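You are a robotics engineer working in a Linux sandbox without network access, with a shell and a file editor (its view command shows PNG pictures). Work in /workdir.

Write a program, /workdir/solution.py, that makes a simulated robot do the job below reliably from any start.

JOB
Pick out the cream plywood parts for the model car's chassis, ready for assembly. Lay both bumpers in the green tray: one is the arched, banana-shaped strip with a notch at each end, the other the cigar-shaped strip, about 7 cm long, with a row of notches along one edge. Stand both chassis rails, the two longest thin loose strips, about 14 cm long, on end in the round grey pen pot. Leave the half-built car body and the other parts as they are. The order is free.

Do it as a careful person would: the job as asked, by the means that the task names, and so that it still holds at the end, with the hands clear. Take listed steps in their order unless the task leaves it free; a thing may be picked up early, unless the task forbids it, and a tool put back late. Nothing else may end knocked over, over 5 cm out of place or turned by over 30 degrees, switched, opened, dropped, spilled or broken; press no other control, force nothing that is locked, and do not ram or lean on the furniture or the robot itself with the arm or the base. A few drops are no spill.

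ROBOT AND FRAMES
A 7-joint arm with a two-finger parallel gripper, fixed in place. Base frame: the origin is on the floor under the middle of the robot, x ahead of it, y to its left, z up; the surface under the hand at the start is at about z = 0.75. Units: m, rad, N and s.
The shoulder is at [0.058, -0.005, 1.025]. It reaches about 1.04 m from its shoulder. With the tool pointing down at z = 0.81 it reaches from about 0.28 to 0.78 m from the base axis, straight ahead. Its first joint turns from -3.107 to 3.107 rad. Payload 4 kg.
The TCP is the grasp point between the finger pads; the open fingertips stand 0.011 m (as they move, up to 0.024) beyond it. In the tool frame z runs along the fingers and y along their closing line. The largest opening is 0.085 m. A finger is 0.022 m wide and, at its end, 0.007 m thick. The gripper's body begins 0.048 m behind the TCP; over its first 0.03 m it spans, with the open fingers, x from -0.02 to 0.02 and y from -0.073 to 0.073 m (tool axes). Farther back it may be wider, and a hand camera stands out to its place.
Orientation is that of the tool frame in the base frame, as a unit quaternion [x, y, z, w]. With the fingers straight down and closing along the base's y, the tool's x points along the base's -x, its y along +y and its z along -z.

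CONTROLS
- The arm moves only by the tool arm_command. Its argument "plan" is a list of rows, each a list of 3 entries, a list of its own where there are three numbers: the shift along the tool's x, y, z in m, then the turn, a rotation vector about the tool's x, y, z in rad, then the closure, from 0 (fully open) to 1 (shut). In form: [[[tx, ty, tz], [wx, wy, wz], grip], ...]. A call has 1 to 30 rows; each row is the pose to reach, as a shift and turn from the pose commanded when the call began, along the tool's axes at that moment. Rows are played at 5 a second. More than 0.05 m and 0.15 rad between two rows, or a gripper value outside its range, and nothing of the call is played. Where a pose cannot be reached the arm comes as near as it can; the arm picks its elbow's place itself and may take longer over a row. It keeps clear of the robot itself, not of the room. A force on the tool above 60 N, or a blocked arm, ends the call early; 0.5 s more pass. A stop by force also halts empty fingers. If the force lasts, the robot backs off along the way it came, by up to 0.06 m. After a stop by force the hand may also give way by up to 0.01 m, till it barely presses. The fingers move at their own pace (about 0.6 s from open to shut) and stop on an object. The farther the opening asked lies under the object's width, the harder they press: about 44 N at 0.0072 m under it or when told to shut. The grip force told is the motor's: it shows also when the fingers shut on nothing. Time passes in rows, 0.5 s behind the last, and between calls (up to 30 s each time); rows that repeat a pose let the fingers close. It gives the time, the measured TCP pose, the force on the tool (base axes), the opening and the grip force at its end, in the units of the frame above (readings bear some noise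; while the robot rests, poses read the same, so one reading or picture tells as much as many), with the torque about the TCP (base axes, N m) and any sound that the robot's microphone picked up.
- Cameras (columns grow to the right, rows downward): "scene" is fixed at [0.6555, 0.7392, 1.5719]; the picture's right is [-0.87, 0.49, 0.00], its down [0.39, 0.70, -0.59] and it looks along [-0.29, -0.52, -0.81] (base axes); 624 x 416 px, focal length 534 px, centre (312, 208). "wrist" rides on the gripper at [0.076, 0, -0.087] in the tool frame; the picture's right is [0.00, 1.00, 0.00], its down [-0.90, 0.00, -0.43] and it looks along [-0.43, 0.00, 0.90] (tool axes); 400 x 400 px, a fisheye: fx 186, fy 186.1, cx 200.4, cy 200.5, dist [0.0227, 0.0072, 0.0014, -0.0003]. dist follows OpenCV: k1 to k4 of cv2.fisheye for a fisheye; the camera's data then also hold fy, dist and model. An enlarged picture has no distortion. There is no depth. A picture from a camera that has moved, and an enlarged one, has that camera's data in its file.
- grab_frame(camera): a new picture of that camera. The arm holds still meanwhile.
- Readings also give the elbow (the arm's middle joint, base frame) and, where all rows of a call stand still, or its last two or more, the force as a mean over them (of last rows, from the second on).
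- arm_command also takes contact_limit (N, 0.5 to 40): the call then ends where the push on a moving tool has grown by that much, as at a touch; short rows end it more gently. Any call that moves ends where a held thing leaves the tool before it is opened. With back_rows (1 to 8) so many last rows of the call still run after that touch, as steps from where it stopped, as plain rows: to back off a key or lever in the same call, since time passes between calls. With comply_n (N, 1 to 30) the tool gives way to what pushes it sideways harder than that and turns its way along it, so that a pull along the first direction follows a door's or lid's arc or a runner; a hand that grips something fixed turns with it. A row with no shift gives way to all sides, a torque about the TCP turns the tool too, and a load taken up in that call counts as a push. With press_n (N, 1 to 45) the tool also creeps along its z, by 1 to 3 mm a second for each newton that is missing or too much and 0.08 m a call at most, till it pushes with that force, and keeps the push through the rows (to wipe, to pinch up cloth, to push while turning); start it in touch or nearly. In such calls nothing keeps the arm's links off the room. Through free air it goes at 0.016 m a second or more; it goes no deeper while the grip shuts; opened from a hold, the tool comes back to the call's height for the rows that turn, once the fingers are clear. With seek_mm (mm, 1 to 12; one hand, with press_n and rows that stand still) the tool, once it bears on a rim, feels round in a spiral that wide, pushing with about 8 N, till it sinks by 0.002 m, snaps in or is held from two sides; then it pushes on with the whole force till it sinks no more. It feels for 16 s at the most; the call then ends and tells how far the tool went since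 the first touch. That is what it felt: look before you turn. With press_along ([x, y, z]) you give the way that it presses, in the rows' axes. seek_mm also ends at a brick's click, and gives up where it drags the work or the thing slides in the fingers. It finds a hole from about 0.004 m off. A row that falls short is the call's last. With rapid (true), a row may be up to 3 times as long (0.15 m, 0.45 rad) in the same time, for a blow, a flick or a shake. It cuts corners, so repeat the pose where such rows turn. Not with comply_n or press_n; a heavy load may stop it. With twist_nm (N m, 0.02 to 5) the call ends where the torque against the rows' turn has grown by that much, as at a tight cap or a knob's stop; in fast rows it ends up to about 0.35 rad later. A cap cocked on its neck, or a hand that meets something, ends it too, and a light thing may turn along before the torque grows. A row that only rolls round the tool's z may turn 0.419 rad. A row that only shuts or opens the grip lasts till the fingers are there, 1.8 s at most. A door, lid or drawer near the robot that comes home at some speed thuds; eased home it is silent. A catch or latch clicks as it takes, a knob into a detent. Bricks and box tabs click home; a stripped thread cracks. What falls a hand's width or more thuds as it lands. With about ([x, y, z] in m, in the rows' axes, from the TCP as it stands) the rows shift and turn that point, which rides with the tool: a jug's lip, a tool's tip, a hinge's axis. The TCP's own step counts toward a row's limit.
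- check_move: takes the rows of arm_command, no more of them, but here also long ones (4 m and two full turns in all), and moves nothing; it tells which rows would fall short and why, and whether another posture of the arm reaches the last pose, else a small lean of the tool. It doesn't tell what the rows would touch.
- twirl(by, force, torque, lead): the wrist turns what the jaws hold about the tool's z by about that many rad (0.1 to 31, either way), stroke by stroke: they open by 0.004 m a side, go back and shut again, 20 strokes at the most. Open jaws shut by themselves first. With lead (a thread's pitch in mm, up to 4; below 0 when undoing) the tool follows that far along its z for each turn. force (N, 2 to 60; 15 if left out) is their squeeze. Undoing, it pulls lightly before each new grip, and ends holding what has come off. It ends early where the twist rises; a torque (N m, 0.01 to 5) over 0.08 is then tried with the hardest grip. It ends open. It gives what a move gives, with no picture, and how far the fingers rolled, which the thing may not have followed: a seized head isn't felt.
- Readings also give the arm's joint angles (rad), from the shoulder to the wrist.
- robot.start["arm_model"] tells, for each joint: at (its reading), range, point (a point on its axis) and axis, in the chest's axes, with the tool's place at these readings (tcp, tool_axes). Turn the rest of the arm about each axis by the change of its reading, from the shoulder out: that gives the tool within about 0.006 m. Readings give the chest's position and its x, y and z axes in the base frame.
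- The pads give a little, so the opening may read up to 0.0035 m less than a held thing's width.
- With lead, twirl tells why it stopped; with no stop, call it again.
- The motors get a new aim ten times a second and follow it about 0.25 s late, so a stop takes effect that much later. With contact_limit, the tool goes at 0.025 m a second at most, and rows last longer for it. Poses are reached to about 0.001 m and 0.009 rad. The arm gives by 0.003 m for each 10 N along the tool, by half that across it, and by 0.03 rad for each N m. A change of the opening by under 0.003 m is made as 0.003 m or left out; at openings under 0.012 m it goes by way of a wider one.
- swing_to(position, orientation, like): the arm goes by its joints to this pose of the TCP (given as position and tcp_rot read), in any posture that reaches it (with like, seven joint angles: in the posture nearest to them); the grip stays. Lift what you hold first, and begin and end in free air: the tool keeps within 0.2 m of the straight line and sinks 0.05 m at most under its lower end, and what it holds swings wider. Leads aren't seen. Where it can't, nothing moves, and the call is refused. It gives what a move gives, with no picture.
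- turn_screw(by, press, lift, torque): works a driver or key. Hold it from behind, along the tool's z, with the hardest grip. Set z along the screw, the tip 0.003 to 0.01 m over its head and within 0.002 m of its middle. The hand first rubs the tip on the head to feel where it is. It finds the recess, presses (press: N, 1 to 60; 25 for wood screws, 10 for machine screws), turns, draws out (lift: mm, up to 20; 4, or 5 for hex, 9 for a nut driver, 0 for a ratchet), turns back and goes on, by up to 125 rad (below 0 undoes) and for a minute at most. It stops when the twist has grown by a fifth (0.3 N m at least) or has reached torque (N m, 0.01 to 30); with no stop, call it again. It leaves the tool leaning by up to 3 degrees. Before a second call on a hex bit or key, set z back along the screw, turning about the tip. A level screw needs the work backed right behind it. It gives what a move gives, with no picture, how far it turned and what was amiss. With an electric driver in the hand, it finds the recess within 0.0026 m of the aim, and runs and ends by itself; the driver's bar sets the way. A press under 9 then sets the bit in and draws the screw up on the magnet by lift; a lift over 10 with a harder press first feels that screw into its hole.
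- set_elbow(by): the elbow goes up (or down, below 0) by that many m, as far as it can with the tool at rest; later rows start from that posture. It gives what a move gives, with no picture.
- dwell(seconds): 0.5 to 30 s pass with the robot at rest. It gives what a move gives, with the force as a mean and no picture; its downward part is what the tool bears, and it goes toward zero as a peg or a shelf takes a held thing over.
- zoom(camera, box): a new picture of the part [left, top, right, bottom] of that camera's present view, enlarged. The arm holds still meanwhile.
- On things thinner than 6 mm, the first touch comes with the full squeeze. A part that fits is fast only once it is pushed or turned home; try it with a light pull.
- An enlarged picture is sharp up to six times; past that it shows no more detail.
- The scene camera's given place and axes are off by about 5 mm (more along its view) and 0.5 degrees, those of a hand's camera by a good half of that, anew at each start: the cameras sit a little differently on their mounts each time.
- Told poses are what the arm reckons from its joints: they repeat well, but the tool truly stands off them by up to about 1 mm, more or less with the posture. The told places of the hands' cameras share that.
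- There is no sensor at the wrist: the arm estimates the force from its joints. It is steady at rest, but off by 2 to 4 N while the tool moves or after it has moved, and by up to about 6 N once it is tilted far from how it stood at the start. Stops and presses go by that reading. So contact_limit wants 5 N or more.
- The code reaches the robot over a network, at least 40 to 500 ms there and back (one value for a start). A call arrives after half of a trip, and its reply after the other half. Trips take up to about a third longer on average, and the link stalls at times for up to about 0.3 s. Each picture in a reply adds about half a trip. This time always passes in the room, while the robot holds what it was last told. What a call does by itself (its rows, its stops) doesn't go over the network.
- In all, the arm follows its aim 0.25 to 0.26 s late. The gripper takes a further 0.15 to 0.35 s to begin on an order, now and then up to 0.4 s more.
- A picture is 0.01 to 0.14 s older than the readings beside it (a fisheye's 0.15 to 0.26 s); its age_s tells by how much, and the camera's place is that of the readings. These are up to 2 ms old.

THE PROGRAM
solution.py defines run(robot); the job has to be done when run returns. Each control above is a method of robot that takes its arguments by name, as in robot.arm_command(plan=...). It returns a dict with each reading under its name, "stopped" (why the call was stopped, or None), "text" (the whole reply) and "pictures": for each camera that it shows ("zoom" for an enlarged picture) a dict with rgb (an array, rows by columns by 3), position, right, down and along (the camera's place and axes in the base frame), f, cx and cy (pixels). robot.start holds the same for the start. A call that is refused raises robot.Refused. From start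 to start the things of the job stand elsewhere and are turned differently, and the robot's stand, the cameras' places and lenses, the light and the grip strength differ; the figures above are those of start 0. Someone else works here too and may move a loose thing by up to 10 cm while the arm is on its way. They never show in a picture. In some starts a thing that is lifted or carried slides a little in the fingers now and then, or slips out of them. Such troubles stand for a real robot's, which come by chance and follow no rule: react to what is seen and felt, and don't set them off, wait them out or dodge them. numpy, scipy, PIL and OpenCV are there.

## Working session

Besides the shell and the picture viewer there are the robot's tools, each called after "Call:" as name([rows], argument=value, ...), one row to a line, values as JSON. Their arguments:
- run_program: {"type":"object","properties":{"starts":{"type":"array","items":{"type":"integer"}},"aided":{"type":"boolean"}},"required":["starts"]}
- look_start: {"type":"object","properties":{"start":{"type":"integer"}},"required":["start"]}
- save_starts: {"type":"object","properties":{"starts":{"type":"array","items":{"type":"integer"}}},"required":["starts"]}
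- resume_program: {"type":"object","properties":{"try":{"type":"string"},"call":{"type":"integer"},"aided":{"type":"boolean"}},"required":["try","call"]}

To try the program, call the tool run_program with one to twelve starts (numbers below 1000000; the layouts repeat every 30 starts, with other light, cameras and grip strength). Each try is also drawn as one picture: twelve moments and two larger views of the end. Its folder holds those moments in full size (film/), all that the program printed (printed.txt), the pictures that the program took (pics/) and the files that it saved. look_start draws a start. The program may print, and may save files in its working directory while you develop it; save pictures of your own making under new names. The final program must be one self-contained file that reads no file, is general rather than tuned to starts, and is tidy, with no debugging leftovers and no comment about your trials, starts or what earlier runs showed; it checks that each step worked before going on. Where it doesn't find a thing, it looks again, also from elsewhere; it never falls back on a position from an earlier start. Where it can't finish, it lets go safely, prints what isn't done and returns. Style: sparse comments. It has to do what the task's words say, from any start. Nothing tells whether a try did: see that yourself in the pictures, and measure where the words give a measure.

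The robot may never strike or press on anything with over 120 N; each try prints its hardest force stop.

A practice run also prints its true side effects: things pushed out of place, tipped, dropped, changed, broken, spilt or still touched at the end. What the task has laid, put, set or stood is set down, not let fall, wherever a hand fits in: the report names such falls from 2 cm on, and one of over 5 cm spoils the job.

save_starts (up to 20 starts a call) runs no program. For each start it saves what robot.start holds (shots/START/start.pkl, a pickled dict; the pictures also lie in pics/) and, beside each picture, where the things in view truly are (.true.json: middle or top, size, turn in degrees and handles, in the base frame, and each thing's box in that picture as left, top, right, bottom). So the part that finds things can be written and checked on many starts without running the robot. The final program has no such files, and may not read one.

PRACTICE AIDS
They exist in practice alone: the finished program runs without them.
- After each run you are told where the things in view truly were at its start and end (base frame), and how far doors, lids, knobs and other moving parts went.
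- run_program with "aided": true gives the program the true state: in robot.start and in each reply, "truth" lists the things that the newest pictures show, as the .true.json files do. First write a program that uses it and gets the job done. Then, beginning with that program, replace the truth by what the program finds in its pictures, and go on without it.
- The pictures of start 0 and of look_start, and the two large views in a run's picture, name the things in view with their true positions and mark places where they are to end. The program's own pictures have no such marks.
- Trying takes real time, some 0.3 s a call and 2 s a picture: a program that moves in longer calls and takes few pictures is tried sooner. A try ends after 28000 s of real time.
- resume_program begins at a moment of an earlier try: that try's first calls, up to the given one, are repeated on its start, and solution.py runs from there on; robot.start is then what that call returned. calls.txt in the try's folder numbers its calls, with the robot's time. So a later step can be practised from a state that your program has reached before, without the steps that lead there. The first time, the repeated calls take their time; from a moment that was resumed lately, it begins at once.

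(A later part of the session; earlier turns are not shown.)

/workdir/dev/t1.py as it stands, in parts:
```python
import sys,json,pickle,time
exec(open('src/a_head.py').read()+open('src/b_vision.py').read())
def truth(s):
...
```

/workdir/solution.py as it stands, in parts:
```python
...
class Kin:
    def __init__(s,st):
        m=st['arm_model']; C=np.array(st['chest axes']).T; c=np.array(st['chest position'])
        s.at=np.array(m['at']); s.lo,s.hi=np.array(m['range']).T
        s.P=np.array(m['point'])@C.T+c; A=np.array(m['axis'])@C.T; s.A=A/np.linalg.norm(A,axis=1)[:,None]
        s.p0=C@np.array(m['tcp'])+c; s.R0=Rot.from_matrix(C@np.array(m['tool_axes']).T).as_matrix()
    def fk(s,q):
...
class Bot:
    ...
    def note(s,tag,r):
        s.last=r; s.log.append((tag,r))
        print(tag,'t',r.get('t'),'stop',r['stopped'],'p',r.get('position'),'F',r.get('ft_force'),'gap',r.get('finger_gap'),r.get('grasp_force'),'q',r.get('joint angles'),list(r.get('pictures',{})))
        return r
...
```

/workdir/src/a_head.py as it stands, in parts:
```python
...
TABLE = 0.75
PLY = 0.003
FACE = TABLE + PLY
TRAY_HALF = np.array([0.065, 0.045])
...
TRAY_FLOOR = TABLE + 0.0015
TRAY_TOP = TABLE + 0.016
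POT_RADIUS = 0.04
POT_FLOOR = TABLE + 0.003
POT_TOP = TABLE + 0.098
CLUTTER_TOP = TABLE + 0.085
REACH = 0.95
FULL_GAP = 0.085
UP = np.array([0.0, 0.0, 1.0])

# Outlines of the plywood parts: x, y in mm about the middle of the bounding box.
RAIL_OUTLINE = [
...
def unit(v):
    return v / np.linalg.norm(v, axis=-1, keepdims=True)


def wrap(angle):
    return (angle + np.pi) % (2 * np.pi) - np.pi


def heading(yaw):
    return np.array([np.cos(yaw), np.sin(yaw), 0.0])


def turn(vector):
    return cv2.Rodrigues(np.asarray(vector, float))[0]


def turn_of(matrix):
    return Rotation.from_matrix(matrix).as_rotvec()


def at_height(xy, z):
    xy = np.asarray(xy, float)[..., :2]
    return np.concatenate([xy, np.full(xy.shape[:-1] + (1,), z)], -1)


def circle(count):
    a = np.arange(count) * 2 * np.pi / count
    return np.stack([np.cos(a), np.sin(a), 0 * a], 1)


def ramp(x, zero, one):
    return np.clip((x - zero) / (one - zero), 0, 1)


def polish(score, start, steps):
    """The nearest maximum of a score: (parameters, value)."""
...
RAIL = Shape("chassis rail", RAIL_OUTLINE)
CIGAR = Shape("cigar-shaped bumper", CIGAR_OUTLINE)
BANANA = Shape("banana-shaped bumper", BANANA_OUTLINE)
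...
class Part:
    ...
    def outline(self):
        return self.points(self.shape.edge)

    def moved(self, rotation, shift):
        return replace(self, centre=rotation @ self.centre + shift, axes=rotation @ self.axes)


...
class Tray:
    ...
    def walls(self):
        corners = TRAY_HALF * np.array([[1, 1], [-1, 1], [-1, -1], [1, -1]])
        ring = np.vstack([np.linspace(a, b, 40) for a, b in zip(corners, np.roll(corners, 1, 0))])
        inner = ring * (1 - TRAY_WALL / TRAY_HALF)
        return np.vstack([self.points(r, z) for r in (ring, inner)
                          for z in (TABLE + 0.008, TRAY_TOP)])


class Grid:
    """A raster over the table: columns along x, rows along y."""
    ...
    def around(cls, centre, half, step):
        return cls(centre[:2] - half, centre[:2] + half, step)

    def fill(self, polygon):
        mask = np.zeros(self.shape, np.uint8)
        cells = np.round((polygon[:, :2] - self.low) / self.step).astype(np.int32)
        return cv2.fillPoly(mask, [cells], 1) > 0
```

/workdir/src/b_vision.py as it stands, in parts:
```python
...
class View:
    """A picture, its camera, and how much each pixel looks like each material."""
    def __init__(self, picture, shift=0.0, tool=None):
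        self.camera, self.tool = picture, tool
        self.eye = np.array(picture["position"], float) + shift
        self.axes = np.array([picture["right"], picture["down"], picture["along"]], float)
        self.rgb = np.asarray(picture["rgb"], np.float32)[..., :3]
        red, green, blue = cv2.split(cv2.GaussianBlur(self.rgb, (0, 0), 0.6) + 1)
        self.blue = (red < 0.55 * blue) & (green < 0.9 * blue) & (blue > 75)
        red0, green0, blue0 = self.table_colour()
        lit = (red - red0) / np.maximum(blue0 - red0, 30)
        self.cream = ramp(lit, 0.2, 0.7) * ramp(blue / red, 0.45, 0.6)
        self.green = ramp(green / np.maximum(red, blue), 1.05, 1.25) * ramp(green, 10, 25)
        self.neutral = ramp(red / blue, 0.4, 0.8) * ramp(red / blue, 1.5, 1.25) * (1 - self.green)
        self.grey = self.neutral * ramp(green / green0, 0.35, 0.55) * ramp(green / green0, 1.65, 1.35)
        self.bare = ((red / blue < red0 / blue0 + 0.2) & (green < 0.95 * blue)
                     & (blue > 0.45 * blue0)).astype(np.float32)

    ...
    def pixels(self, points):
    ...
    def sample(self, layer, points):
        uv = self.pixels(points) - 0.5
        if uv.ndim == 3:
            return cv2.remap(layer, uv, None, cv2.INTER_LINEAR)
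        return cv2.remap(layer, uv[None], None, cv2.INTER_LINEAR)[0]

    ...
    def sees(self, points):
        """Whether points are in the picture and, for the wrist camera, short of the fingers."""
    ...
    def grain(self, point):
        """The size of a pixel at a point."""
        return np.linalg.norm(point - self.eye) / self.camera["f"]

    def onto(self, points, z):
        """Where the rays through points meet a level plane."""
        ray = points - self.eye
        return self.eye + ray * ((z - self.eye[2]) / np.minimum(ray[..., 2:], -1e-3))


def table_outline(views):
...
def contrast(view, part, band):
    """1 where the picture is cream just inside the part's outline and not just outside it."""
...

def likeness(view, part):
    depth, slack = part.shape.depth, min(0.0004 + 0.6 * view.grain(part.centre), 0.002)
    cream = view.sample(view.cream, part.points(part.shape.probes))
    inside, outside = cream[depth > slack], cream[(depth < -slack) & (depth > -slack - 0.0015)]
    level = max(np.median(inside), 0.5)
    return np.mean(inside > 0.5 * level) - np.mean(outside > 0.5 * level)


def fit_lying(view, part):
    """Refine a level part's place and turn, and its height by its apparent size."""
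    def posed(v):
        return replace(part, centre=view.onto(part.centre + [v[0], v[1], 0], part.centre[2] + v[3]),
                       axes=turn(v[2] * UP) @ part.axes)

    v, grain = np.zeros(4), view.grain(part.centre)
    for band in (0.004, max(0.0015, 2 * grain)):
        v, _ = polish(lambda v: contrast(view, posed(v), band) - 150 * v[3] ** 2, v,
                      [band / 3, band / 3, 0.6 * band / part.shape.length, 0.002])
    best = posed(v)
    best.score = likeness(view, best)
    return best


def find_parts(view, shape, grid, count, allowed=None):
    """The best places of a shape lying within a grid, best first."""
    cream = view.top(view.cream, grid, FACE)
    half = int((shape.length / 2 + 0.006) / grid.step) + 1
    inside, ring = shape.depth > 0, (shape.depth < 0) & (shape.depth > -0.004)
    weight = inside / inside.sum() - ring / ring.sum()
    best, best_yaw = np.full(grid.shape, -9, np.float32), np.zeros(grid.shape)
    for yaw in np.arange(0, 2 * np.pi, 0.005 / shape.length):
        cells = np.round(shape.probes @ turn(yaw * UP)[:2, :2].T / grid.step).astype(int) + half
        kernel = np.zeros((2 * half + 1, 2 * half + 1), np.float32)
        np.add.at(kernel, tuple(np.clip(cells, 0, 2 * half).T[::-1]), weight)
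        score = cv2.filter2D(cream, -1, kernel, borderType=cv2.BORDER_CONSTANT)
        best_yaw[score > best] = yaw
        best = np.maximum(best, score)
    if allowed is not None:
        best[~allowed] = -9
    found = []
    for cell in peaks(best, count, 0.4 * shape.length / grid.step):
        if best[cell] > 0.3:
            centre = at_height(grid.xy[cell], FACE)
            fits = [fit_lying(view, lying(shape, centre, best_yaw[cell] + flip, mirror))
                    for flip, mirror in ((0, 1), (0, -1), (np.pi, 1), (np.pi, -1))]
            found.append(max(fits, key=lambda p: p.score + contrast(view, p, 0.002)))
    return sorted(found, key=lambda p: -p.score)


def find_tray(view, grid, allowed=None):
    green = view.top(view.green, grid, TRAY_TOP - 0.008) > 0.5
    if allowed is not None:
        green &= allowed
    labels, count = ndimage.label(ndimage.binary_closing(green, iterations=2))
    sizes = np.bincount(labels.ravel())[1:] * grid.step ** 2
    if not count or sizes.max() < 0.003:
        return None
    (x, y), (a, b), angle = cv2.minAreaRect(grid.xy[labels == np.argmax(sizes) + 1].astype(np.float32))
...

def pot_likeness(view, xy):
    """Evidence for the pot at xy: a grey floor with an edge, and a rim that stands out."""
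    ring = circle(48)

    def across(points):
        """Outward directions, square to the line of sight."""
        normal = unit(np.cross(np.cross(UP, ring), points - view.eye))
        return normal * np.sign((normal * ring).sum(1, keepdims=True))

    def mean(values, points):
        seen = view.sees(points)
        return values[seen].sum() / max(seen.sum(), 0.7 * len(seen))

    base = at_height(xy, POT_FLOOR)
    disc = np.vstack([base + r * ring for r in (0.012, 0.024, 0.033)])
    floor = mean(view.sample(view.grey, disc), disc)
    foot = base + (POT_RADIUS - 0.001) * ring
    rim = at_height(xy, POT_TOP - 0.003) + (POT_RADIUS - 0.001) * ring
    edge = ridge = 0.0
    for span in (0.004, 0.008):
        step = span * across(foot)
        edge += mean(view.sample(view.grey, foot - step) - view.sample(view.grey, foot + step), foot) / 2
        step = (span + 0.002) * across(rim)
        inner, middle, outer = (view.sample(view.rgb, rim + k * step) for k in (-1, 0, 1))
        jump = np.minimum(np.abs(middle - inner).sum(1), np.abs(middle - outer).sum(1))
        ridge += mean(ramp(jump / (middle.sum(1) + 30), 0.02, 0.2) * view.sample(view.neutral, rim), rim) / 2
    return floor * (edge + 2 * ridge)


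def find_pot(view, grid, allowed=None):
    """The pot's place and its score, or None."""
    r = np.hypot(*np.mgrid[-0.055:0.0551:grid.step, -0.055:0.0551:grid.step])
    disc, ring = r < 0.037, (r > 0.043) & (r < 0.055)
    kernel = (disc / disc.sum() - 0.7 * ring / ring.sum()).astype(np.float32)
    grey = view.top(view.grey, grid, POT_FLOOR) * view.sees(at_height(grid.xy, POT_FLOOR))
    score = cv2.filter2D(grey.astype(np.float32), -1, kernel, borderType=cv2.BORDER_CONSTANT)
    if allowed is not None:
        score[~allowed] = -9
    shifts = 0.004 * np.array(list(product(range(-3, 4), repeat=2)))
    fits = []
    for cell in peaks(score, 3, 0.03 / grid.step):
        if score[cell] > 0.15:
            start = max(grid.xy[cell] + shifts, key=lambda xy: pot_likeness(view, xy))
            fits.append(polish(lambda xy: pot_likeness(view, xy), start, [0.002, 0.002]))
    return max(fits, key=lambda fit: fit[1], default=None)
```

```bash
cd /workdir; python3 - <<'E'
s=open('src/b_vision.py').read()
a=s.index('def likeness(view, part):'); b=s.index('def fit_lying')
s=s[:a]+'''def likeness(view, part):
    """The correlation of the picture with the part's outline, blurred as the camera would."""
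    depth = part.shape.depth
    blur = 0.0003 + 0.9 * view.grain(part.centre)
    near = np.abs(depth) < min(0.0015 + 2 * blur, 0.004)
    cream = view.sample(view.cream, part.points(part.shape.probes[near]))
    if cream.std() < 0.05:
        return 0.0
    return np.corrcoef(cream, np.tanh(depth[near] / blur))[0, 1]


'''+s[b:]
s=s.replace("found.append(max(fits, key=lambda p: p.score + contrast(view, p, 0.002)))","found.append(max(fits, key=lambda p: p.score))")
a=s.index('def find_tray('); b=s.index('def pot_likeness')
s=s[:a]+'''def fit_held(view, part, pivot, axis):
    """Refine the pose of a part in the fingers: it may have slid, or swung about their axis."""
    def posed(v):
        rotation = turn(v[1] * axis) @ turn(v[3] * part.axes[:, 2])
        slid = replace(part, centre=part.points(np.array([v[0], v[2]])))
        return slid.moved(rotation, pivot - rotation @ pivot)

    def score(v, band):
        return contrast(view, posed(v), band) - 0.1 * v[1] ** 2

    starts = product(np.arange(-0.021, 0.022, 0.003), np.arange(-0.7, 0.71, 0.07), [0], [-0.04, 0, 0.04])
    v = max(starts, key=lambda v: score(v, 0.004))
    for band in (0.004, 0.0015):
        v, _ = polish(lambda v: score(v, band), v, [band / 2, 0.04, band / 4, 0.015])
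    best = posed(v)
    best.score = likeness(view, best)
    return best


def camera_offset(wide, narrow, gaps, tcp):
    """The wrist camera's offset on its mount, from its view of the pads at two openings."""
    change = np.abs(wide.rgb - narrow.rgb).sum(-1) / (wide.rgb.sum(-1) + narrow.rgb.sum(-1) + 60)
    change = ramp(cv2.GaussianBlur(change, (0, 0), 0.7), 0.04, 0.16)
    inside, outside = [], []
    for gap, side, depth in product(gaps, (1, -1), (0.0003, 0.0008, 0.0016)):
        tip, y = tip_length(gap), gap / 2
        edges = [([PAD_HALF, y + 0.001, tip], [PAD_HALF, y + 0.005, tip], [0.7, 0, 0.7], 10),
                 ([0.008, y, tip], [-0.008, y, tip], [0, -1, 0], 8),
                 ([-PAD_HALF, y, tip - 0.004], [-PAD_HALF, y, tip - 0.012], [0, -1, 0], 4)]
        for a, b, out, count in edges:
            line, step = np.linspace(a, b, count), depth * np.array(out)
            inside.append((line - step) * [1, side, 1])
            outside.append((line + step) * [1, side, 1])
    inside, outside = np.vstack(inside), np.vstack(outside)

    def score(offset):
        a, b = (wide.sample(change, tcp + (points - offset) @ wide.tool.T) for points in (inside, outside))
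        return a.mean() - b.mean()

    steps = np.arange(-0.009, 0.0091, 0.0015)
    return polish(score, max(product(steps, repeat=3), key=lambda v: score(np.array(v))), [0.0007] * 3)


def find_tray(view, grid, allowed):
    green = (view.top(view.green, grid, TRAY_TOP - 0.008) > 0.5) & allowed
    labels, count = ndimage.label(ndimage.binary_closing(green, iterations=2))
    sizes = np.bincount(labels.ravel())[1:] * grid.step ** 2
    if not count or sizes.max() < 0.003:
        return None
    (x, y), (a, b), angle = cv2.minAreaRect(grid.xy[labels == np.argmax(sizes) + 1].astype(np.float32))
    patch = Grid.around(np.array([x, y]), 0.13, 0.001)
    # Bare table speaks against the tray; whatever lies in it or hides it says nothing.
    green = view.top(view.green, patch, TRAY_TOP) > 0.5
    bare = (view.top(view.bare, patch, TRAY_TOP) > 0.5) & ~green
    corners = TRAY_HALF * np.array([[1, 1], [-1, 1], [-1, -1], [1, -1]])

    def silhouette(v, grown=0.0):
        tray, ring = Tray(v[:2], v[2]), corners + grown * np.sign(corners)
        points = np.vstack([tray.points(ring, TRAY_TOP), view.onto(tray.points(ring, TABLE), TRAY_TOP)])
        return patch.fill(cv2.convexHull(points[:, :2].astype(np.float32))[:, 0])

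    def score(v):
        return sum(green[mask].sum() - bare[mask].sum()
                   for mask in (silhouette(v, grown) for grown in (-0.002, 0, 0.002))) / 3e4

    yaw = np.radians(angle) + (np.pi / 2 if b > a else 0)
    v, _ = max((polish(score, [x, y, yaw + k * np.pi / 2], [0.006, 0.006, 0.08]) for k in (0, 1)),
               key=lambda result: result[1])
    core = silhouette(v, -0.004)
    fringe = silhouette(v, 0.012) & ~silhouette(v, 0.004)
    if bare[core].mean() > 0.04 or green[fringe].mean() > 0.08 or green[core].mean() < 0.35:
        return None
    return Tray(v[:2], v[2], green[core].mean())


'''+s[b:]
s=s.replace('''def find_pot(view, grid, allowed=None):''','''def find_pot(view, grid, allowed):''').replace('''    if allowed is not None:
        score[~allowed] = -9
''','''    score[~allowed] = -9
''')
s=s.replace('''        self.cream = ramp(lit,''','''        self.lit = lit
        self.cream = ramp(lit,''')
s+='''def find_standing(view, pot):
    """Rails that lean in the pot, seen from above, each as its (foot, top)."""
    feet = Grid.around(pot, 0.036, 0.004).xy.reshape(-1, 2)
    feet = at_height(feet[np.linalg.norm(feet - pot[:2], axis=1) < 0.036], POT_FLOOR)
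    rests = at_height(pot, POT_TOP) + (POT_RADIUS - 0.005) * circle(72)
    feet, rests = np.repeat(feet, len(rests), 0), np.tile(rests, (len(feet), 1))
    ways = unit(rests - feet)
    lines = feet[:, None] + ways[:, None] * np.linspace(0.02, RAIL.length - 0.006, 20)[:, None]
    side = 0.011 * unit(np.cross(ways, rests - view.eye))[:, None]
    light = cv2.GaussianBlur(view.lit, (0, 0), 0.0015 / view.grain(rests[0]))
    middle, left, right = (view.sample(light, lines + k * side) for k in (0, -1, 1))
    ridge = (ramp(middle - left, 0.03, 0.25) + ramp(middle - right, 0.03, 0.25)) / 2 * ramp(middle, 0.5, 0.75)
    found = []
    for _ in range(2):
        best = np.argmax(ridge.mean(1))
        if ridge[best].mean() < 0.5:
            break
        found.append((feet[best], feet[best] + RAIL.length * ways[best]))
        taken = np.zeros(light.shape, np.float32)
        ends = view.pixels(np.array(found[-1])).astype(int)
        cv2.line(taken, tuple(ends[0]), tuple(ends[1]), 1, int(0.013 / view.grain(rests[0])) + 1)
        ridge = ridge * (1 - view.sample(taken, lines))
    return found


'''
open('src/b_vision.py','w').write(s)
s=open('src/a_head.py').read()
s=s.replace("FULL_GAP = 0.085\n","FULL_GAP = 0.085\nPAD_HALF = 0.011\nPAD_THICK = 0.007\n")
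open('src/a_head.py','w').write(s)
E
cat > src/c_arm.py <<'E'
# ---------------------------------------------------------------- arm

class Mishap(Exception):
    """A step did not go as planned."""


@dataclass
class Pose:
    """A TCP pose: tool x heads along yaw (not wrapped), tilt swings the fingers that way."""
    p: np.ndarray
    yaw: float
    tilt: float = 0.0
    lean: float = 0.0

    @property
    def R(self):
        return turn(self.yaw * UP) @ turn([self.lean, 0, 0]) @ turn([0, -self.tilt, 0]) * [1, -1, -1]

    def shifted(self, by):
        return replace(self, p=self.p + by)

    def unwound(self, roll=0.0):
        """The same pose, with the yaw that leaves the last joint nearest to a given roll."""
        ahead = np.arctan2(self.p[1], self.p[0]) + roll
        return replace(self, yaw=ahead + wrap(self.yaw - ahead))

    def carry(self, part):
        """A part given in the tool frame, in the base frame."""
        return part.moved(self.R, self.p)

    def take(self, part):
        return part.moved(self.R.T, -self.R.T @ self.p)


def between(poses, step, swing):
    """Poses along straight legs, at most step and swing apart; the first is left out."""
    path = []
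    for a, b in zip(poses, poses[1:]):
        u, v = (np.r_[pose.p, pose.yaw, pose.tilt, pose.lean] for pose in (a, b))
        count = max(np.linalg.norm(v[:3] - u[:3]) / step, np.linalg.norm(v[3:] - u[3:]) / swing, 1)
        path += [Pose(w[:3], *w[3:]) for w in np.linspace(u, v, int(np.ceil(count)) + 1)[1:]]
    return path


def tip_length(gap):
    """How far the fingertips stand beyond the TCP; they swing on links as they close."""
    return np.sqrt(0.0575 ** 2 - (gap / 2 - 0.0055) ** 2) - 0.033


def tip_corners(gap):
    y = gap / 2 + PAD_THICK
    return np.array(list(product((-PAD_HALF, PAD_HALF), (-y, y), [tip_length(gap)])))


def box_distance(points, low, high):
    out = np.maximum(low - points, points - high)
    return np.linalg.norm(np.maximum(out, 0), axis=-1) + np.minimum(out.max(-1), 0)


def clearance(pose, gap, obstacles, load=None):
    """The distance, up to 0.03 m, from the hand and what it holds to a cloud of points."""
    tip, y = tip_length(gap), gap / 2
    boxes = np.array([
        [[-PAD_HALF, y, tip - 0.038], [PAD_HALF, y + PAD_THICK, tip]],
        [[-PAD_HALF, y, tip - 0.045], [PAD_HALF, y + 0.013, tip - 0.007]],
        [[-0.015, 0, tip - 0.055], [0.015, y + 0.026, tip - 0.036]],
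        [[-0.019, 0, -0.047], [0.019, y + 0.041, -0.028]],
        [[-0.020, 0, -0.100], [0.020, min(y + 0.055, 0.075), -0.047]],
        [[-0.055, 0, -0.122], [0.098, 0.018, -0.081]],
        [[-0.038, 0, -0.330], [0.038, 0.038, -0.098]],
        [[0.030, 0, -0.175], [0.078, 0.047, -0.133]]])
    local = (obstacles - pose.p) @ pose.R
    local = local[(np.abs(local[:, 1]) < 0.105) & (np.abs(local[:, 0] - 0.03) < 0.15)]
    folded = np.column_stack([local[:, 0], np.abs(local[:, 1]), local[:, 2]])
    least = box_distance(folded[folded[:, 2] < tip + 0.03, None], boxes[:, 0], boxes[:, 1]).min(initial=0.03)
    if load is not None:
        half = load.shape.corners.max(0)
        inside = box_distance((local - load.centre) @ load.axes, np.r_[-half, -PLY], np.r_[half, 0])
        least = min(least, inside.min(initial=0.03))
    return least


class Kinematics:
    def __init__(self, start):
        model = start["arm_model"]
        chest, origin = np.array(start["chest axes"]).T, np.array(start["chest position"])
        self.zero = np.array(model["at"])
        self.low, self.high = np.array(model["range"]).T
        self.points = np.array(model["point"]) @ chest.T + origin
        self.axes = unit(np.array(model["axis"]) @ chest.T)
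        self.tcp = chest @ model["tcp"] + origin
        self.tool = Rotation.from_matrix(chest @ np.array(model["tool_axes"]).T).as_matrix()

    def forward(self, q):
        R, t, points, axes = np.eye(3), np.zeros(3), [], []
        for point, axis, angle in zip(self.points, self.axes, q - self.zero):
            points.append(R @ point + t)
            axes.append(R @ axis)
            R = R @ turn(axis * angle)
            t = points[-1] - R @ point
        return R @ self.tcp + t, R @ self.tool, np.array(points), np.array(axes)

    def solve(self, pose, q):
        """Joint angles near q that reach a pose, or None."""
        goal = pose.R
        for _ in range(30):
            p, R, points, axes = self.forward(q)
            error = np.r_[pose.p - p, 0.3 * cv2.Rodrigues(goal @ R.T)[0].ravel()]
            if np.linalg.norm(error) < 5e-4:
                return q
            J = np.vstack([np.cross(axes, p - points).T, 0.3 * axes.T])
            change = J.T @ np.linalg.solve(J @ J.T + 1e-4 * np.eye(6), error)
            q = np.clip(q + change * min(1, 0.4 / np.abs(change).max()), self.low + 0.03, self.high - 0.03)
        return None

    def upright(self, pose):
        """The elbow-up posture at a pose whose tool points about down."""
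        ahead = np.arctan2(pose.p[1], pose.p[0] - self.points[0, 0])
        return self.solve(pose, np.array([ahead, 0.5, 0, 1.6, 0, 1.0, pose.yaw - ahead]))

    def strain(self, q):
        """A cost for joints near their ends, a stretched wrist or an elbow swung out."""
        room = np.minimum(q - self.low, self.high - q)
        return (ramp(room, 0.3, 0.03) ** 2).sum() + ramp(q[5], 0.45, 0.05) ** 2 + 0.5 * q[2] ** 2

    def trace(self, q, poses):
        """Follow legs between poses: the last posture (None if out of reach) and the worst strain."""
        worst = 0.0
        for pose in between(poses, 0.08, 0.3):
            q = self.solve(pose, q)
            if q is None:
                return None, np.inf
            worst = max(worst, self.strain(q))
        return q, worst


class Arm:
    def __init__(self, robot):
        self.robot, self.kinematics = robot, Kinematics(robot.start)
        self.closure, self.load = 0.0, None
        self.read(robot.start)
        self.pose = self.measured

    def read(self, reply):
        self.q, self.gap = np.array(reply["joint angles"]), reply["finger_gap"]
        yaw, lean, tilt = Rotation.from_matrix(
            Rotation.from_quat(reply["tcp_rot"]).as_matrix() * [1, -1, -1]).as_euler("ZXY")
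        self.measured = Pose(np.array(reply["position"]), yaw, -tilt, lean).unwound(self.q[6])

    def rows(self, path):
        R = self.pose.R
        return [[((pose.p - self.pose.p) @ R).tolist(), turn_of(R.T @ pose.R).tolist(), self.closure]
                for pose in path]

    def can_follow(self, poses):
        path = between([self.pose] + poses, 0.3, 0.7)[:30]
        try:
            return not self.robot.check_move(plan=self.rows(path)).get("would fall short")
        except self.robot.Refused:
            return True

    def play(self, path, **limits):
        """Returns why the rows were stopped, if they were."""
        reply = self.robot.arm_command(plan=self.rows(path), **limits)
        self.read(reply)
        self.pose = self.measured if reply["stopped"] else path[-1]
        if self.load is not None and self.gap < 0.005:
            self.load = None
            raise Mishap("the part slipped out of the fingers")
        return reply["stopped"]

    def go(self, *poses, step=0.035, **limits):
        path = between([self.pose, *poses], step, 0.1)
        for k in range(0, len(path), 24):
            stopped = self.play(path[k:k + 24], **limits)
            if stopped:
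                raise Mishap(stopped)
        off, askew = self.measured.p - self.pose.p, turn_of(self.measured.R.T @ self.pose.R)
        if np.linalg.norm(off) > 0.005 or np.linalg.norm(askew) > 0.04:
            self.pose = self.measured
            raise Mishap("the arm fell short")

    def touch(self, goal, early, late):
        """Go down to a pose, by feel from early above it to late under it: the height of the touch."""
        self.go(goal.shifted(early * UP), step=0.012)
        path = between([self.pose, goal.shifted(-late * UP)], 0.001, 0.1)
        for k in range(0, len(path), 30):
            if self.play(path[k:k + 30], contact_limit=5):
                self.pose = replace(goal, p=at_height(goal.p, self.measured.p[2]))
                return self.measured.p[2] - goal.p[2]
        return None

    def grip(self, gap):
        self.closure = float(np.clip(1 - gap / FULL_GAP, 0, 1))
        self.play([self.pose])

    def release(self, gap):
        self.load = None
        self.grip(gap)
        if self.gap < gap - 0.003:
            self.grip(gap)

    def swing(self, pose):
        """Go by the joints to the upright posture at a pose; False if that can't be done."""
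        q = self.kinematics.upright(pose)
        if q is None:
            return False
        try:
            reply = self.robot.swing_to(position=pose.p.tolist(), like=q.tolist(),
                                        orientation=Rotation.from_matrix(pose.R).as_quat().tolist())
        except self.robot.Refused:
            return False
        self.read(reply)
        self.pose = self.measured if reply["stopped"] else pose.unwound(self.q[6])
        return not reply["stopped"]


E
cat > src/d_job.py <<'E'
# ---------------------------------------------------------------- grasps and placements

LOOK_HEIGHT = TABLE + 0.205
HOVER = 0.03
RAIL_LEAN = np.radians(14)
SURE = 0.88


@dataclass
class Grasp:
    along: float
    facing: int
    tilt: float
    lean: float

    def on(self, part):
        """The pose with the fingertips on the part's bed, the opening for it, and the width held."""
        reach = min(2 * PAD_HALF, 0.0025 / max(abs(np.sin(self.tilt)), 1e-3))
        edge = part.shape.edge
        across = edge[np.abs(edge[:, 0] - self.along) < reach / 2 + 0.001, 1]
        width = np.ptp(across)
        gap = width + (0.008 if self.lean or part.shape is not RAIL else 0.012)
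        pose = Pose(np.zeros(3), part.yaw + (np.pi if self.facing < 0 else 0), self.tilt, self.lean)
        pinch = np.array([np.sign(self.tilt) * (reach / 2 - PAD_HALF), 0, tip_length(gap)])
        p = part.points(np.array([self.along, across.min() + width / 2])) - pose.R @ pinch
        p[2] = part.centre[2] - PLY - (tip_corners(gap) @ pose.R[2]).min()
        return replace(pose, p=p).unwound(), gap, width


def grasp_options(shape):
    """Grasps with their costs: a bumper by its middle, a rail by one end with the hand leaning back."""
    leans = [(0, 0), (5, 2.5), (-5, 2.5)]
    if shape is RAIL:
        spots = [(-0.057, 1, 0), (0.061, -1, 0.15)]
        tilts = [(30, 0), (20, 0.3), (38, 0.5), (10, 1.2)]
    else:
        spots = [(x / 1000, facing, (x / 14) ** 2)
                 for x in (0, 4, -4, 8, -8, 12, -12, 18, -18) for facing in (1, -1)]
        tilts = [(a, abs(a) / 25) for a in (0, 5, -5, 10, -10, 18, -18, 28, -28)]
    return [(a + b + c, Grasp(along, facing, np.radians(tilt), np.radians(lean)))
            for (along, facing, a), (tilt, b), (lean, c) in product(spots, tilts, leans)]


def shortfall(distance, wanted):
    """A cost that is zero from the wanted distance on and large at a collision."""
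    lack = max(1 - distance / wanted, 0)
    return 3 * lack ** 2 + 4 * (distance < 0.001)


def cheapest(options, extra, tries):
    """Rank (cost, option) pairs, working out the extra cost only where it could matter."""
    ranked = []
    for cost, option in sorted(options, key=lambda pair: pair[0])[:tries]:
        if len(ranked) > 2 and cost > ranked[2][0] - 0.3 or ranked and ranked[0][0] < cost - 0.5:
            break
        more = extra(option)
        if np.isfinite(more):
            ranked = sorted(ranked + [(cost + more, option)], key=lambda pair: pair[0])
    return ranked


def lay_options(tray, held, level, laid):
    """Poses that lay a held bumper in the tray, with their costs; level has it lying flat."""
    gap = 0.024
    slots = [(side * 0.026, 0, yaw) for side in (1, -1) for yaw in np.radians([55, 70, 110, 125])]
    slots += [(0, side * 0.017, 0) for side in (1, -1)]
    if len(laid):
        slots += [(x, y, yaw) for x, y, yaw in product((-0.034, -0.017, 0.017, 0.034), (-0.018, 0, 0.018),
                                                       np.radians([0, 30, 60, 90, 120, 150]))]
    obstacles = np.vstack([tray.walls(), laid])
    options = []
    for (x, y, yaw), flip, (tip, cost) in product(slots, (0, np.pi), ((0, 0), (0.15, 3), (-0.15, 3))):
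        pose = Pose(np.zeros(3), tray.yaw + yaw + flip, level.tilt + tip, level.lean)
        part = pose.carry(held)
        lowest = min(part.outline()[:, 2].min() - PLY, (tip_corners(0.016) @ pose.R[2]).min())
        p = at_height(tray.points([x, y], 0) - part.centre, TRAY_FLOOR - lowest)
        pose = replace(pose, p=p).unwound()
        room = min(tray.room(pose.carry(held).outline()).min(), clearance(pose, gap, obstacles, held))
        options.append((cost + shortfall(room, 0.011), pose))
    return options


def stand_options(pot, held, standing):
    """Poses that set a held rail's free end on the pot's floor, its top leaning near the far rim."""
    way = held.axes[:, 0] * np.sign(held.axes[0, 0] * 0.8 + held.axes[2, 0] * 0.6)
    foot = held.centre + way * RAIL.length / 2 - held.axes[:, 2] * PLY / 2
    tilt = -np.arctan2(way[0], way[2]) + RAIL_LEAN
    others = np.vstack([np.linspace(a, b, 40) for a, b in standing] + [np.zeros((0, 3))])
    ahead = np.arctan2(pot[1], pot[0])
    options = []
    for bearing, (aside, forward) in product(np.radians(np.arange(-165, 166, 15)),
                                             ((0.011, 0.002), (-0.011, 0.002), (0.014, -0.01), (-0.014, -0.01))):
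        pose = Pose(np.zeros(3), ahead + bearing, tilt)
        spot = at_height(pot, POT_FLOOR) - forward * heading(pose.yaw) + aside * heading(pose.yaw + np.pi / 2)
        pose = replace(pose, p=spot - pose.R @ foot)
        room = min(clearance(pose.shifted(up * UP), 0.024, others, held) for up in (0, 0.03, 0.06, 0.09))
        options.append((shortfall(room - 0.006, 0.016) + 0.5 * (forward < 0), pose))
    return options


# ---------------------------------------------------------------- the job

class Job:
    def __init__(self, robot):
        self.robot, self.arm = robot, Arm(robot)
        self.kinematics = self.arm.kinematics
        self.home = self.arm.pose
        self.first = self.arm.pose, robot.start["pictures"]
        self.offset, self.calibrated = np.zeros(3), False
        self.table = table_outline([View(picture) for picture in robot.start["pictures"].values()])
        self.grid = Grid(np.maximum(self.table.min(0), -REACH) - 0.04,
                         np.minimum(self.table.max(0), REACH) + 0.04, 0.003)
        self.area = self.workspace(self.grid)
        self.levels = np.linspace(TRAY_TOP + 0.004, CLUTTER_TOP, 9)
        self.solid = np.array([self.grid.fill(self.table)] * len(self.levels))
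        self.pot = self.tray = self.view = None
        self.fresh, self.leads = set(), {}
        self.laid, self.standing, self.stood = set(), [], 0
        self.origin = None

    def workspace(self, grid):
        top = ndimage.binary_dilation(grid.fill(self.table), iterations=int(0.02 / grid.step))
        return top & (np.linalg.norm(grid.xy, axis=-1) < REACH)

    # -- looking

    def wrist_view(self, picture):
        tool = self.arm.measured.R
        return View(picture, tool @ self.offset, tool)

    def zoom(self, points):
        """A wrist close-up that takes in some points."""
        pose, pictures = self.first
        now = self.arm.measured
        then = (points - now.p - now.R @ self.offset) @ now.R @ pose.R.T + pose.p
        view = View(pictures["wrist"])
        uv, size = view.pixels(then), np.array(view.blue.shape[::-1])
        half = np.clip(np.ptp(uv, axis=0).max() / 2 + 4, 20, 0.3 * size[0])
        middle = np.clip((uv.min(0) + uv.max(0)) / 2, half + 12, size - half - 12)
        box = [int(v) for v in np.r_[middle - half, middle + half]]
        return self.wrist_view(self.robot.zoom(camera="wrist", box=box)["pictures"]["zoom"])

    def zoom_around(self, centre, radius):
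        return self.zoom(at_height(centre, FACE) + radius * circle(16))

    def calibrate(self):
        pads = np.vstack([tip_corners(FULL_GAP), tip_corners(0.02) + [0.008, 0, 0]])
        self.offset, views, gaps = np.zeros(3), [], []
        for gap in (FULL_GAP, 0.026):
            self.arm.grip(gap)
            views.append(self.zoom(self.arm.measured.p + pads @ self.arm.measured.R.T))
            gaps.append(self.arm.gap)
        offset, score = camera_offset(*views, gaps, self.arm.measured.p)
        if score > 0.5:
            self.offset, self.calibrated = offset, True

    def glance(self):
        """A wide wrist picture: it clears free space and brings pot and tray up to date."""
        view = self.view = self.wrist_view(self.robot.grab_frame(camera="wrist")["pictures"]["wrist"])
        self.carve(view)
        grid = Grid.around(view.eye, 0.3, 0.003)
        allowed = self.workspace(grid)
        self.fresh = set()
        pot = find_pot(view, grid, allowed)
        if pot and pot[1] > 1.15:
            if self.pot is not None:
                shift = at_height(pot[0] - self.pot, 0)
                self.standing = [(foot + shift, top + shift) for foot, top in self.standing]
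            self.pot, self.leads["pot"] = pot[0], [pot[0]]
            self.fresh.add("pot")
        tray = find_tray(view, grid, allowed)
        if tray:
            self.tray, self.leads["tray"] = tray, [tray.centre]
            self.fresh.add("tray")

    def carve(self, view):
        """Space is free along every ray that ends on the table or on something small."""
        grid = Grid.around(view.eye, 0.45, 0.0015)
        ground = at_height(grid.xy, FACE)
        seen = view.sees(ground) & (np.linalg.norm(ground - view.eye, axis=-1) < 0.5)
        low = view.top(np.maximum(view.bare, view.green), grid, FACE) > 0.5
        inland = ndimage.binary_erosion(grid.fill(self.table), iterations=20, border_value=1)
        labels, _ = ndimage.label(ndimage.binary_opening(~((low | ~inland) & seen)))
        free = (np.bincount(labels.ravel()) * grid.step ** 2 < 0.002)[labels] | (labels == 0)
        free = (ndimage.binary_erosion(free) & seen).astype(np.uint8)
        for layer, z in zip(self.solid, self.levels):
            cells = (view.onto(at_height(self.grid.xy, z), FACE)[..., :2] - grid.low) / grid.step
            layer &= cv2.remap(free, cells.astype(np.float32), None, cv2.INTER_NEAREST) == 0

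    def survey(self):
        """Note where the scene camera suggests to look for each thing."""
        whole = View(self.robot.grab_frame(camera="scene")["pictures"]["scene"])
        pot, tray = find_pot(whole, self.grid, self.area), find_tray(whole, self.grid, self.area)
        self.leads["pot"] = [pot[0]] if pot and pot[1] > 0.7 else []
        self.leads["tray"] = [tray.centre] if tray else []
        ground, size = at_height(self.grid.xy[self.area], FACE), np.array(whole.blue.shape[::-1])
        ground = ground[whole.sees(ground)]
        uv = whole.pixels(ground)
        span = size * np.clip(0.0013 / whole.grain(ground.mean(0)), 0.4, 0.6)
        low, high = np.minimum(uv.min(0), size - span), np.maximum(uv.max(0) - span, 0)
        starts = [np.linspace(a, b, int(np.ceil(max(b - a, 0) / (0.7 * s))) + 1) for a, b, s in zip(low, high, span)]
        found = []
        for corner in product(*starts):
            inside = np.all((uv > corner) & (uv < corner + span), 1)
            if inside.mean() < 0.04:
                continue
            box = [int(v) for v in np.r_[corner, corner + span]]
            view = View(self.robot.zoom(camera="scene", box=box)["pictures"]["zoom"])
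            grid = Grid(ground[inside].min(0) - 0.03, ground[inside].max(0) + 0.03, 0.002)
            for shape in (RAIL, CIGAR, BANANA):
                found += find_parts(view, shape, grid, 3, self.workspace(grid))
        for shape in (RAIL, CIGAR, BANANA):
            spots = []
            for part in sorted((p for p in found if p.shape is shape and p.score > 0.7), key=lambda p: -p.score):
                if all(np.linalg.norm(part.centre - spot) > 0.015 for spot in spots):
                    spots.append(part.centre)
            self.leads[shape] = spots[:3]

    def rise(self, height):
        if self.arm.pose.p[2] < height - 0.001:
            self.arm.go(replace(self.arm.pose, p=at_height(self.arm.pose.p, height)))

    def look_at(self, spot):
        """Bring the wrist camera over a spot and glance."""
        arm = self.arm
        height = LOOK_HEIGHT + (0.05 if arm.load is not None and arm.load.shape is RAIL else 0)
        ahead = np.arctan2(spot[1], spot[0])
        radius = np.clip(np.hypot(*spot[:2]) - 0.076, 0.33, 0.7)
        pose = Pose(at_height(radius * heading(ahead), height), ahead)
        self.rise(height)
        if arm.load is None and (abs(arm.q[2]) > 0.5 or abs(arm.q[4]) > 1.7):
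            self.rise(height + 0.05)
            arm.swing(pose.shifted(0.05 * UP))
        arm.go(pose)
        if not self.calibrated and arm.load is None:
            self.calibrate()
        self.glance()

    def places(self, thing):
        """Where to look: where it was seen last, where the scene camera has it now, then everywhere."""
        yield from list(self.leads.get(thing, []))[:1]
        self.look_at(self.home.p)
        self.rise(self.home.p[2])
        self.survey()
        yield from list(self.leads[thing])
        ring = [r * heading(a) for r, step in ((0.42, 0.6), (0.68, 0.33)) for a in np.arange(-2, 2, step)]
        table = self.table.astype(np.float32)
        yield from sorted((p for p in ring if cv2.pointPolygonTest(table, tuple(p[:2]), False) > 0),
                          key=lambda p: np.arctan2(p[1], p[0]))

    def locate(self, name):
        """Find the pot or the tray and look at it from above."""
        for spot in self.places(name):
            self.look_at(spot)
            if name in self.fresh and np.linalg.norm(self.leads[name][0] - spot[:2]) > 0.04:
                self.look_at(self.leads[name][0])
            if name in self.fresh:
                return
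        raise Mishap(f"the {name} was not found")

    def inspect(self, shape, spot):
        """A close-up of a spot: the part if it lies there, and the view."""
        view = self.zoom_around(spot, shape.length / 2 + 0.028)
        grid = Grid.around(spot, shape.length / 2 + 0.04, 0.001)
        parts = find_parts(view, shape, grid, 2)
        return (parts[0] if parts and parts[0].score > SURE else None), view

    def find(self, shape):
        """Find a loose part and look at it from above: (part, view), or None."""
        for spot in self.places(shape):
            self.look_at(spot)
            grid = Grid.around(spot, 0.24, 0.002)
            hints = [p.centre for p in find_parts(self.view, shape, grid, 5, self.workspace(grid)) if p.score > 0.7]
            for hint in hints[:2] + [spot]:
                part, view = self.inspect(shape, hint)
                if part and np.linalg.norm(part.centre[:2] - spot[:2]) > 0.05:
                    self.look_at(part.centre)
                    part, view = self.inspect(shape, part.centre)
                    if not part:
                        break
                if part:
                    others = [p for p in self.leads[shape] if np.linalg.norm(p - part.centre) > 0.035]
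                    self.leads[shape] = [part.centre] + others
                    return part, view
        return None

    # -- planning

    def obstacles(self, with_pot=True):
        """Points on all that stands higher than a flat part."""
        shell = self.solid & ~ndimage.binary_erosion(self.solid)
        shell[:, ::2, ::2] = shell[:, 1::2, 1::2] = False
        level, row, col = np.nonzero(shell)
        cloud = np.column_stack([self.grid.xy[row, col], self.levels[level]])
        clouds = []
        if self.pot is not None:
            cloud = cloud[np.linalg.norm(cloud[:, :2] - self.pot, axis=1) > POT_RADIUS + 0.008]
            if with_pot:
                clouds += [at_height(self.pot, z) + POT_RADIUS * circle(48) for z in np.linspace(FACE, POT_TOP, 14)]
                clouds += [at_height(self.pot, POT_TOP) + r * circle(24) for r in (0.01, 0.02, 0.03)]
                clouds += [np.linspace(foot, top, 30) for foot, top in self.standing]
        if self.tray is not None:
            clouds.append(self.tray.walls())
        return np.vstack([cloud] + clouds)

    def litter(self, view, part):
        """Points on the flat things round a part."""
        grid = Grid.around(part.centre, part.shape.length / 2 + 0.03, 0.001)
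        z = part.centre[2]
        taken = (view.top(np.maximum(view.bare, view.green), grid, z) < 0.5) & view.sees(at_height(grid.xy, z))
        own = ndimage.binary_dilation(grid.fill(part.outline()), iterations=3)
        taken = ndimage.binary_opening(taken & ~own & (view.top(view.cream, grid, z) > 0.4))
        taken[::2, ::2] = taken[1::2, 1::2] = False
        return at_height(grid.xy[taken], z - 0.001)

    def route(self, start, goal, gap, load, obstacles):
        """The lowest way from one pose to another that keeps clear of everything."""
        for lift in (0, 0.025, 0.05, 0.08, 0.11, 0.15, 0.2, 0.25):
            z = min(start.p[2], goal.p[2]) + lift
            way = [replace(pose, p=at_height(pose.p, max(z, pose.p[2]))) for pose in (start, goal)]
            if all(clearance(pose, gap, obstacles, load) > 0.011 and
                   (load is None or pose.carry(load).outline()[:, 2].min() > TABLE + 0.02)
                   for pose in between(way, 0.012, 0.08)):
                break
        return way + [goal]

    def deliveries(self, start, q, held, level):
        """Ranked poses that put a held part in its place, the arm coming from start in posture q."""
        if held.shape is RAIL:
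            options, above = stand_options(self.pot, held, self.standing), 0.15
        else:
            options, above = lay_options(self.tray, held, level, self.contents()), HOVER
        obstacles = self.obstacles(with_pot=held.shape is not RAIL)

        def extra(pose):
            strain = self.kinematics.trace(q, [start, pose.shifted(above * UP), pose])[1]
            room = clearance(pose, 0.024, obstacles)
            return strain + shortfall(room, 0.01) + 0.05 * abs(pose.yaw - start.yaw)

        return cheapest(options, extra, 150)

    def contents(self):
        """Points on what already lies in the tray."""
        grid = Grid.around(self.tray.centre, 0.08, 0.002)
        z = TRAY_FLOOR + PLY
        points = at_height(grid.xy, z)
        taken = (self.view.top(self.view.cream, grid, z) > 0.5) & (self.tray.room(points) > 0.001)
        if self.arm.load is None and "tray" in self.fresh and self.view.sees(points[self.tray.room(points) > 0]).all():
            self.inside = (points[taken] - at_height(self.tray.centre, 0)) @ turn(self.tray.yaw * UP)
        return np.vstack([self.tray.points(p, z) for p in self.tray_points] + [np.zeros((0, 3))])

    def choose_grasp(self, part, view, failed):
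        arm, litter, obstacles = self.arm, self.litter(view, part), self.obstacles()
        obstacles = obstacles[np.linalg.norm(obstacles[:, :2] - part.centre[:2], axis=1) < 0.3]
        options = []
        for cost, grasp in grasp_options(part.shape):
            pose, gap, _ = grasp.on(part)
            if self.kinematics.in_reach(pose):
                options.append((cost + failed.count(grasp) + shortfall(clearance(pose, gap, litter), 0.004)
                                + shortfall(clearance(pose, gap, obstacles), 0.012), grasp))
        plans = {}

        def extra(grasp):
            pose = grasp.on(part)[0]
            lifted = pose.shifted(HOVER * UP)
            q, strain = self.kinematics.trace(arm.q, [arm.pose, pose.shifted(0.12 * UP), pose, lifted])
            ends = self.deliveries(lifted, q, pose.take(part), pose) if q is not None else []
            if not ends:
                return np.inf
            plans[id(grasp)] = [pose.shifted(0.12 * UP), pose, pose.shifted(0.12 * UP)]
            return strain + ends[0][0]

        for _, grasp in cheapest(options, extra, 400):
            if arm.can_follow(plans[id(grasp)]):
                return grasp
        raise Mishap(f"no way to take the {part.shape.name}")

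    # -- handling

    def pick(self, part, grasp, trust):
        arm = self.arm
        pose, gap, _ = grasp.on(part)
        arm.grip(gap)
        hover = pose.shifted(HOVER * UP)
        high = replace(pose, p=at_height(pose.p, arm.pose.p[2]))
        if self.kinematics.trace(arm.q, [arm.pose, high])[0] is None:
            high = pose.shifted(0.12 * UP)
        arm.go(high, pose.shifted(0.11 * UP))
        pot = self.pot
        self.glance()
        if np.linalg.norm(self.pot - pot) > 0.012 and clearance(pose, gap, self.obstacles()) < 0.01:
            raise Mishap("the pot was moved into the way")
        arm.go(hover, step=0.025)
        seen = fit_lying(self.zoom(part.outline() + (part.outline() - part.centre) * 0.3), part)
        if seen.score > SURE - 0.08:
            part = seen
        elif not trust:
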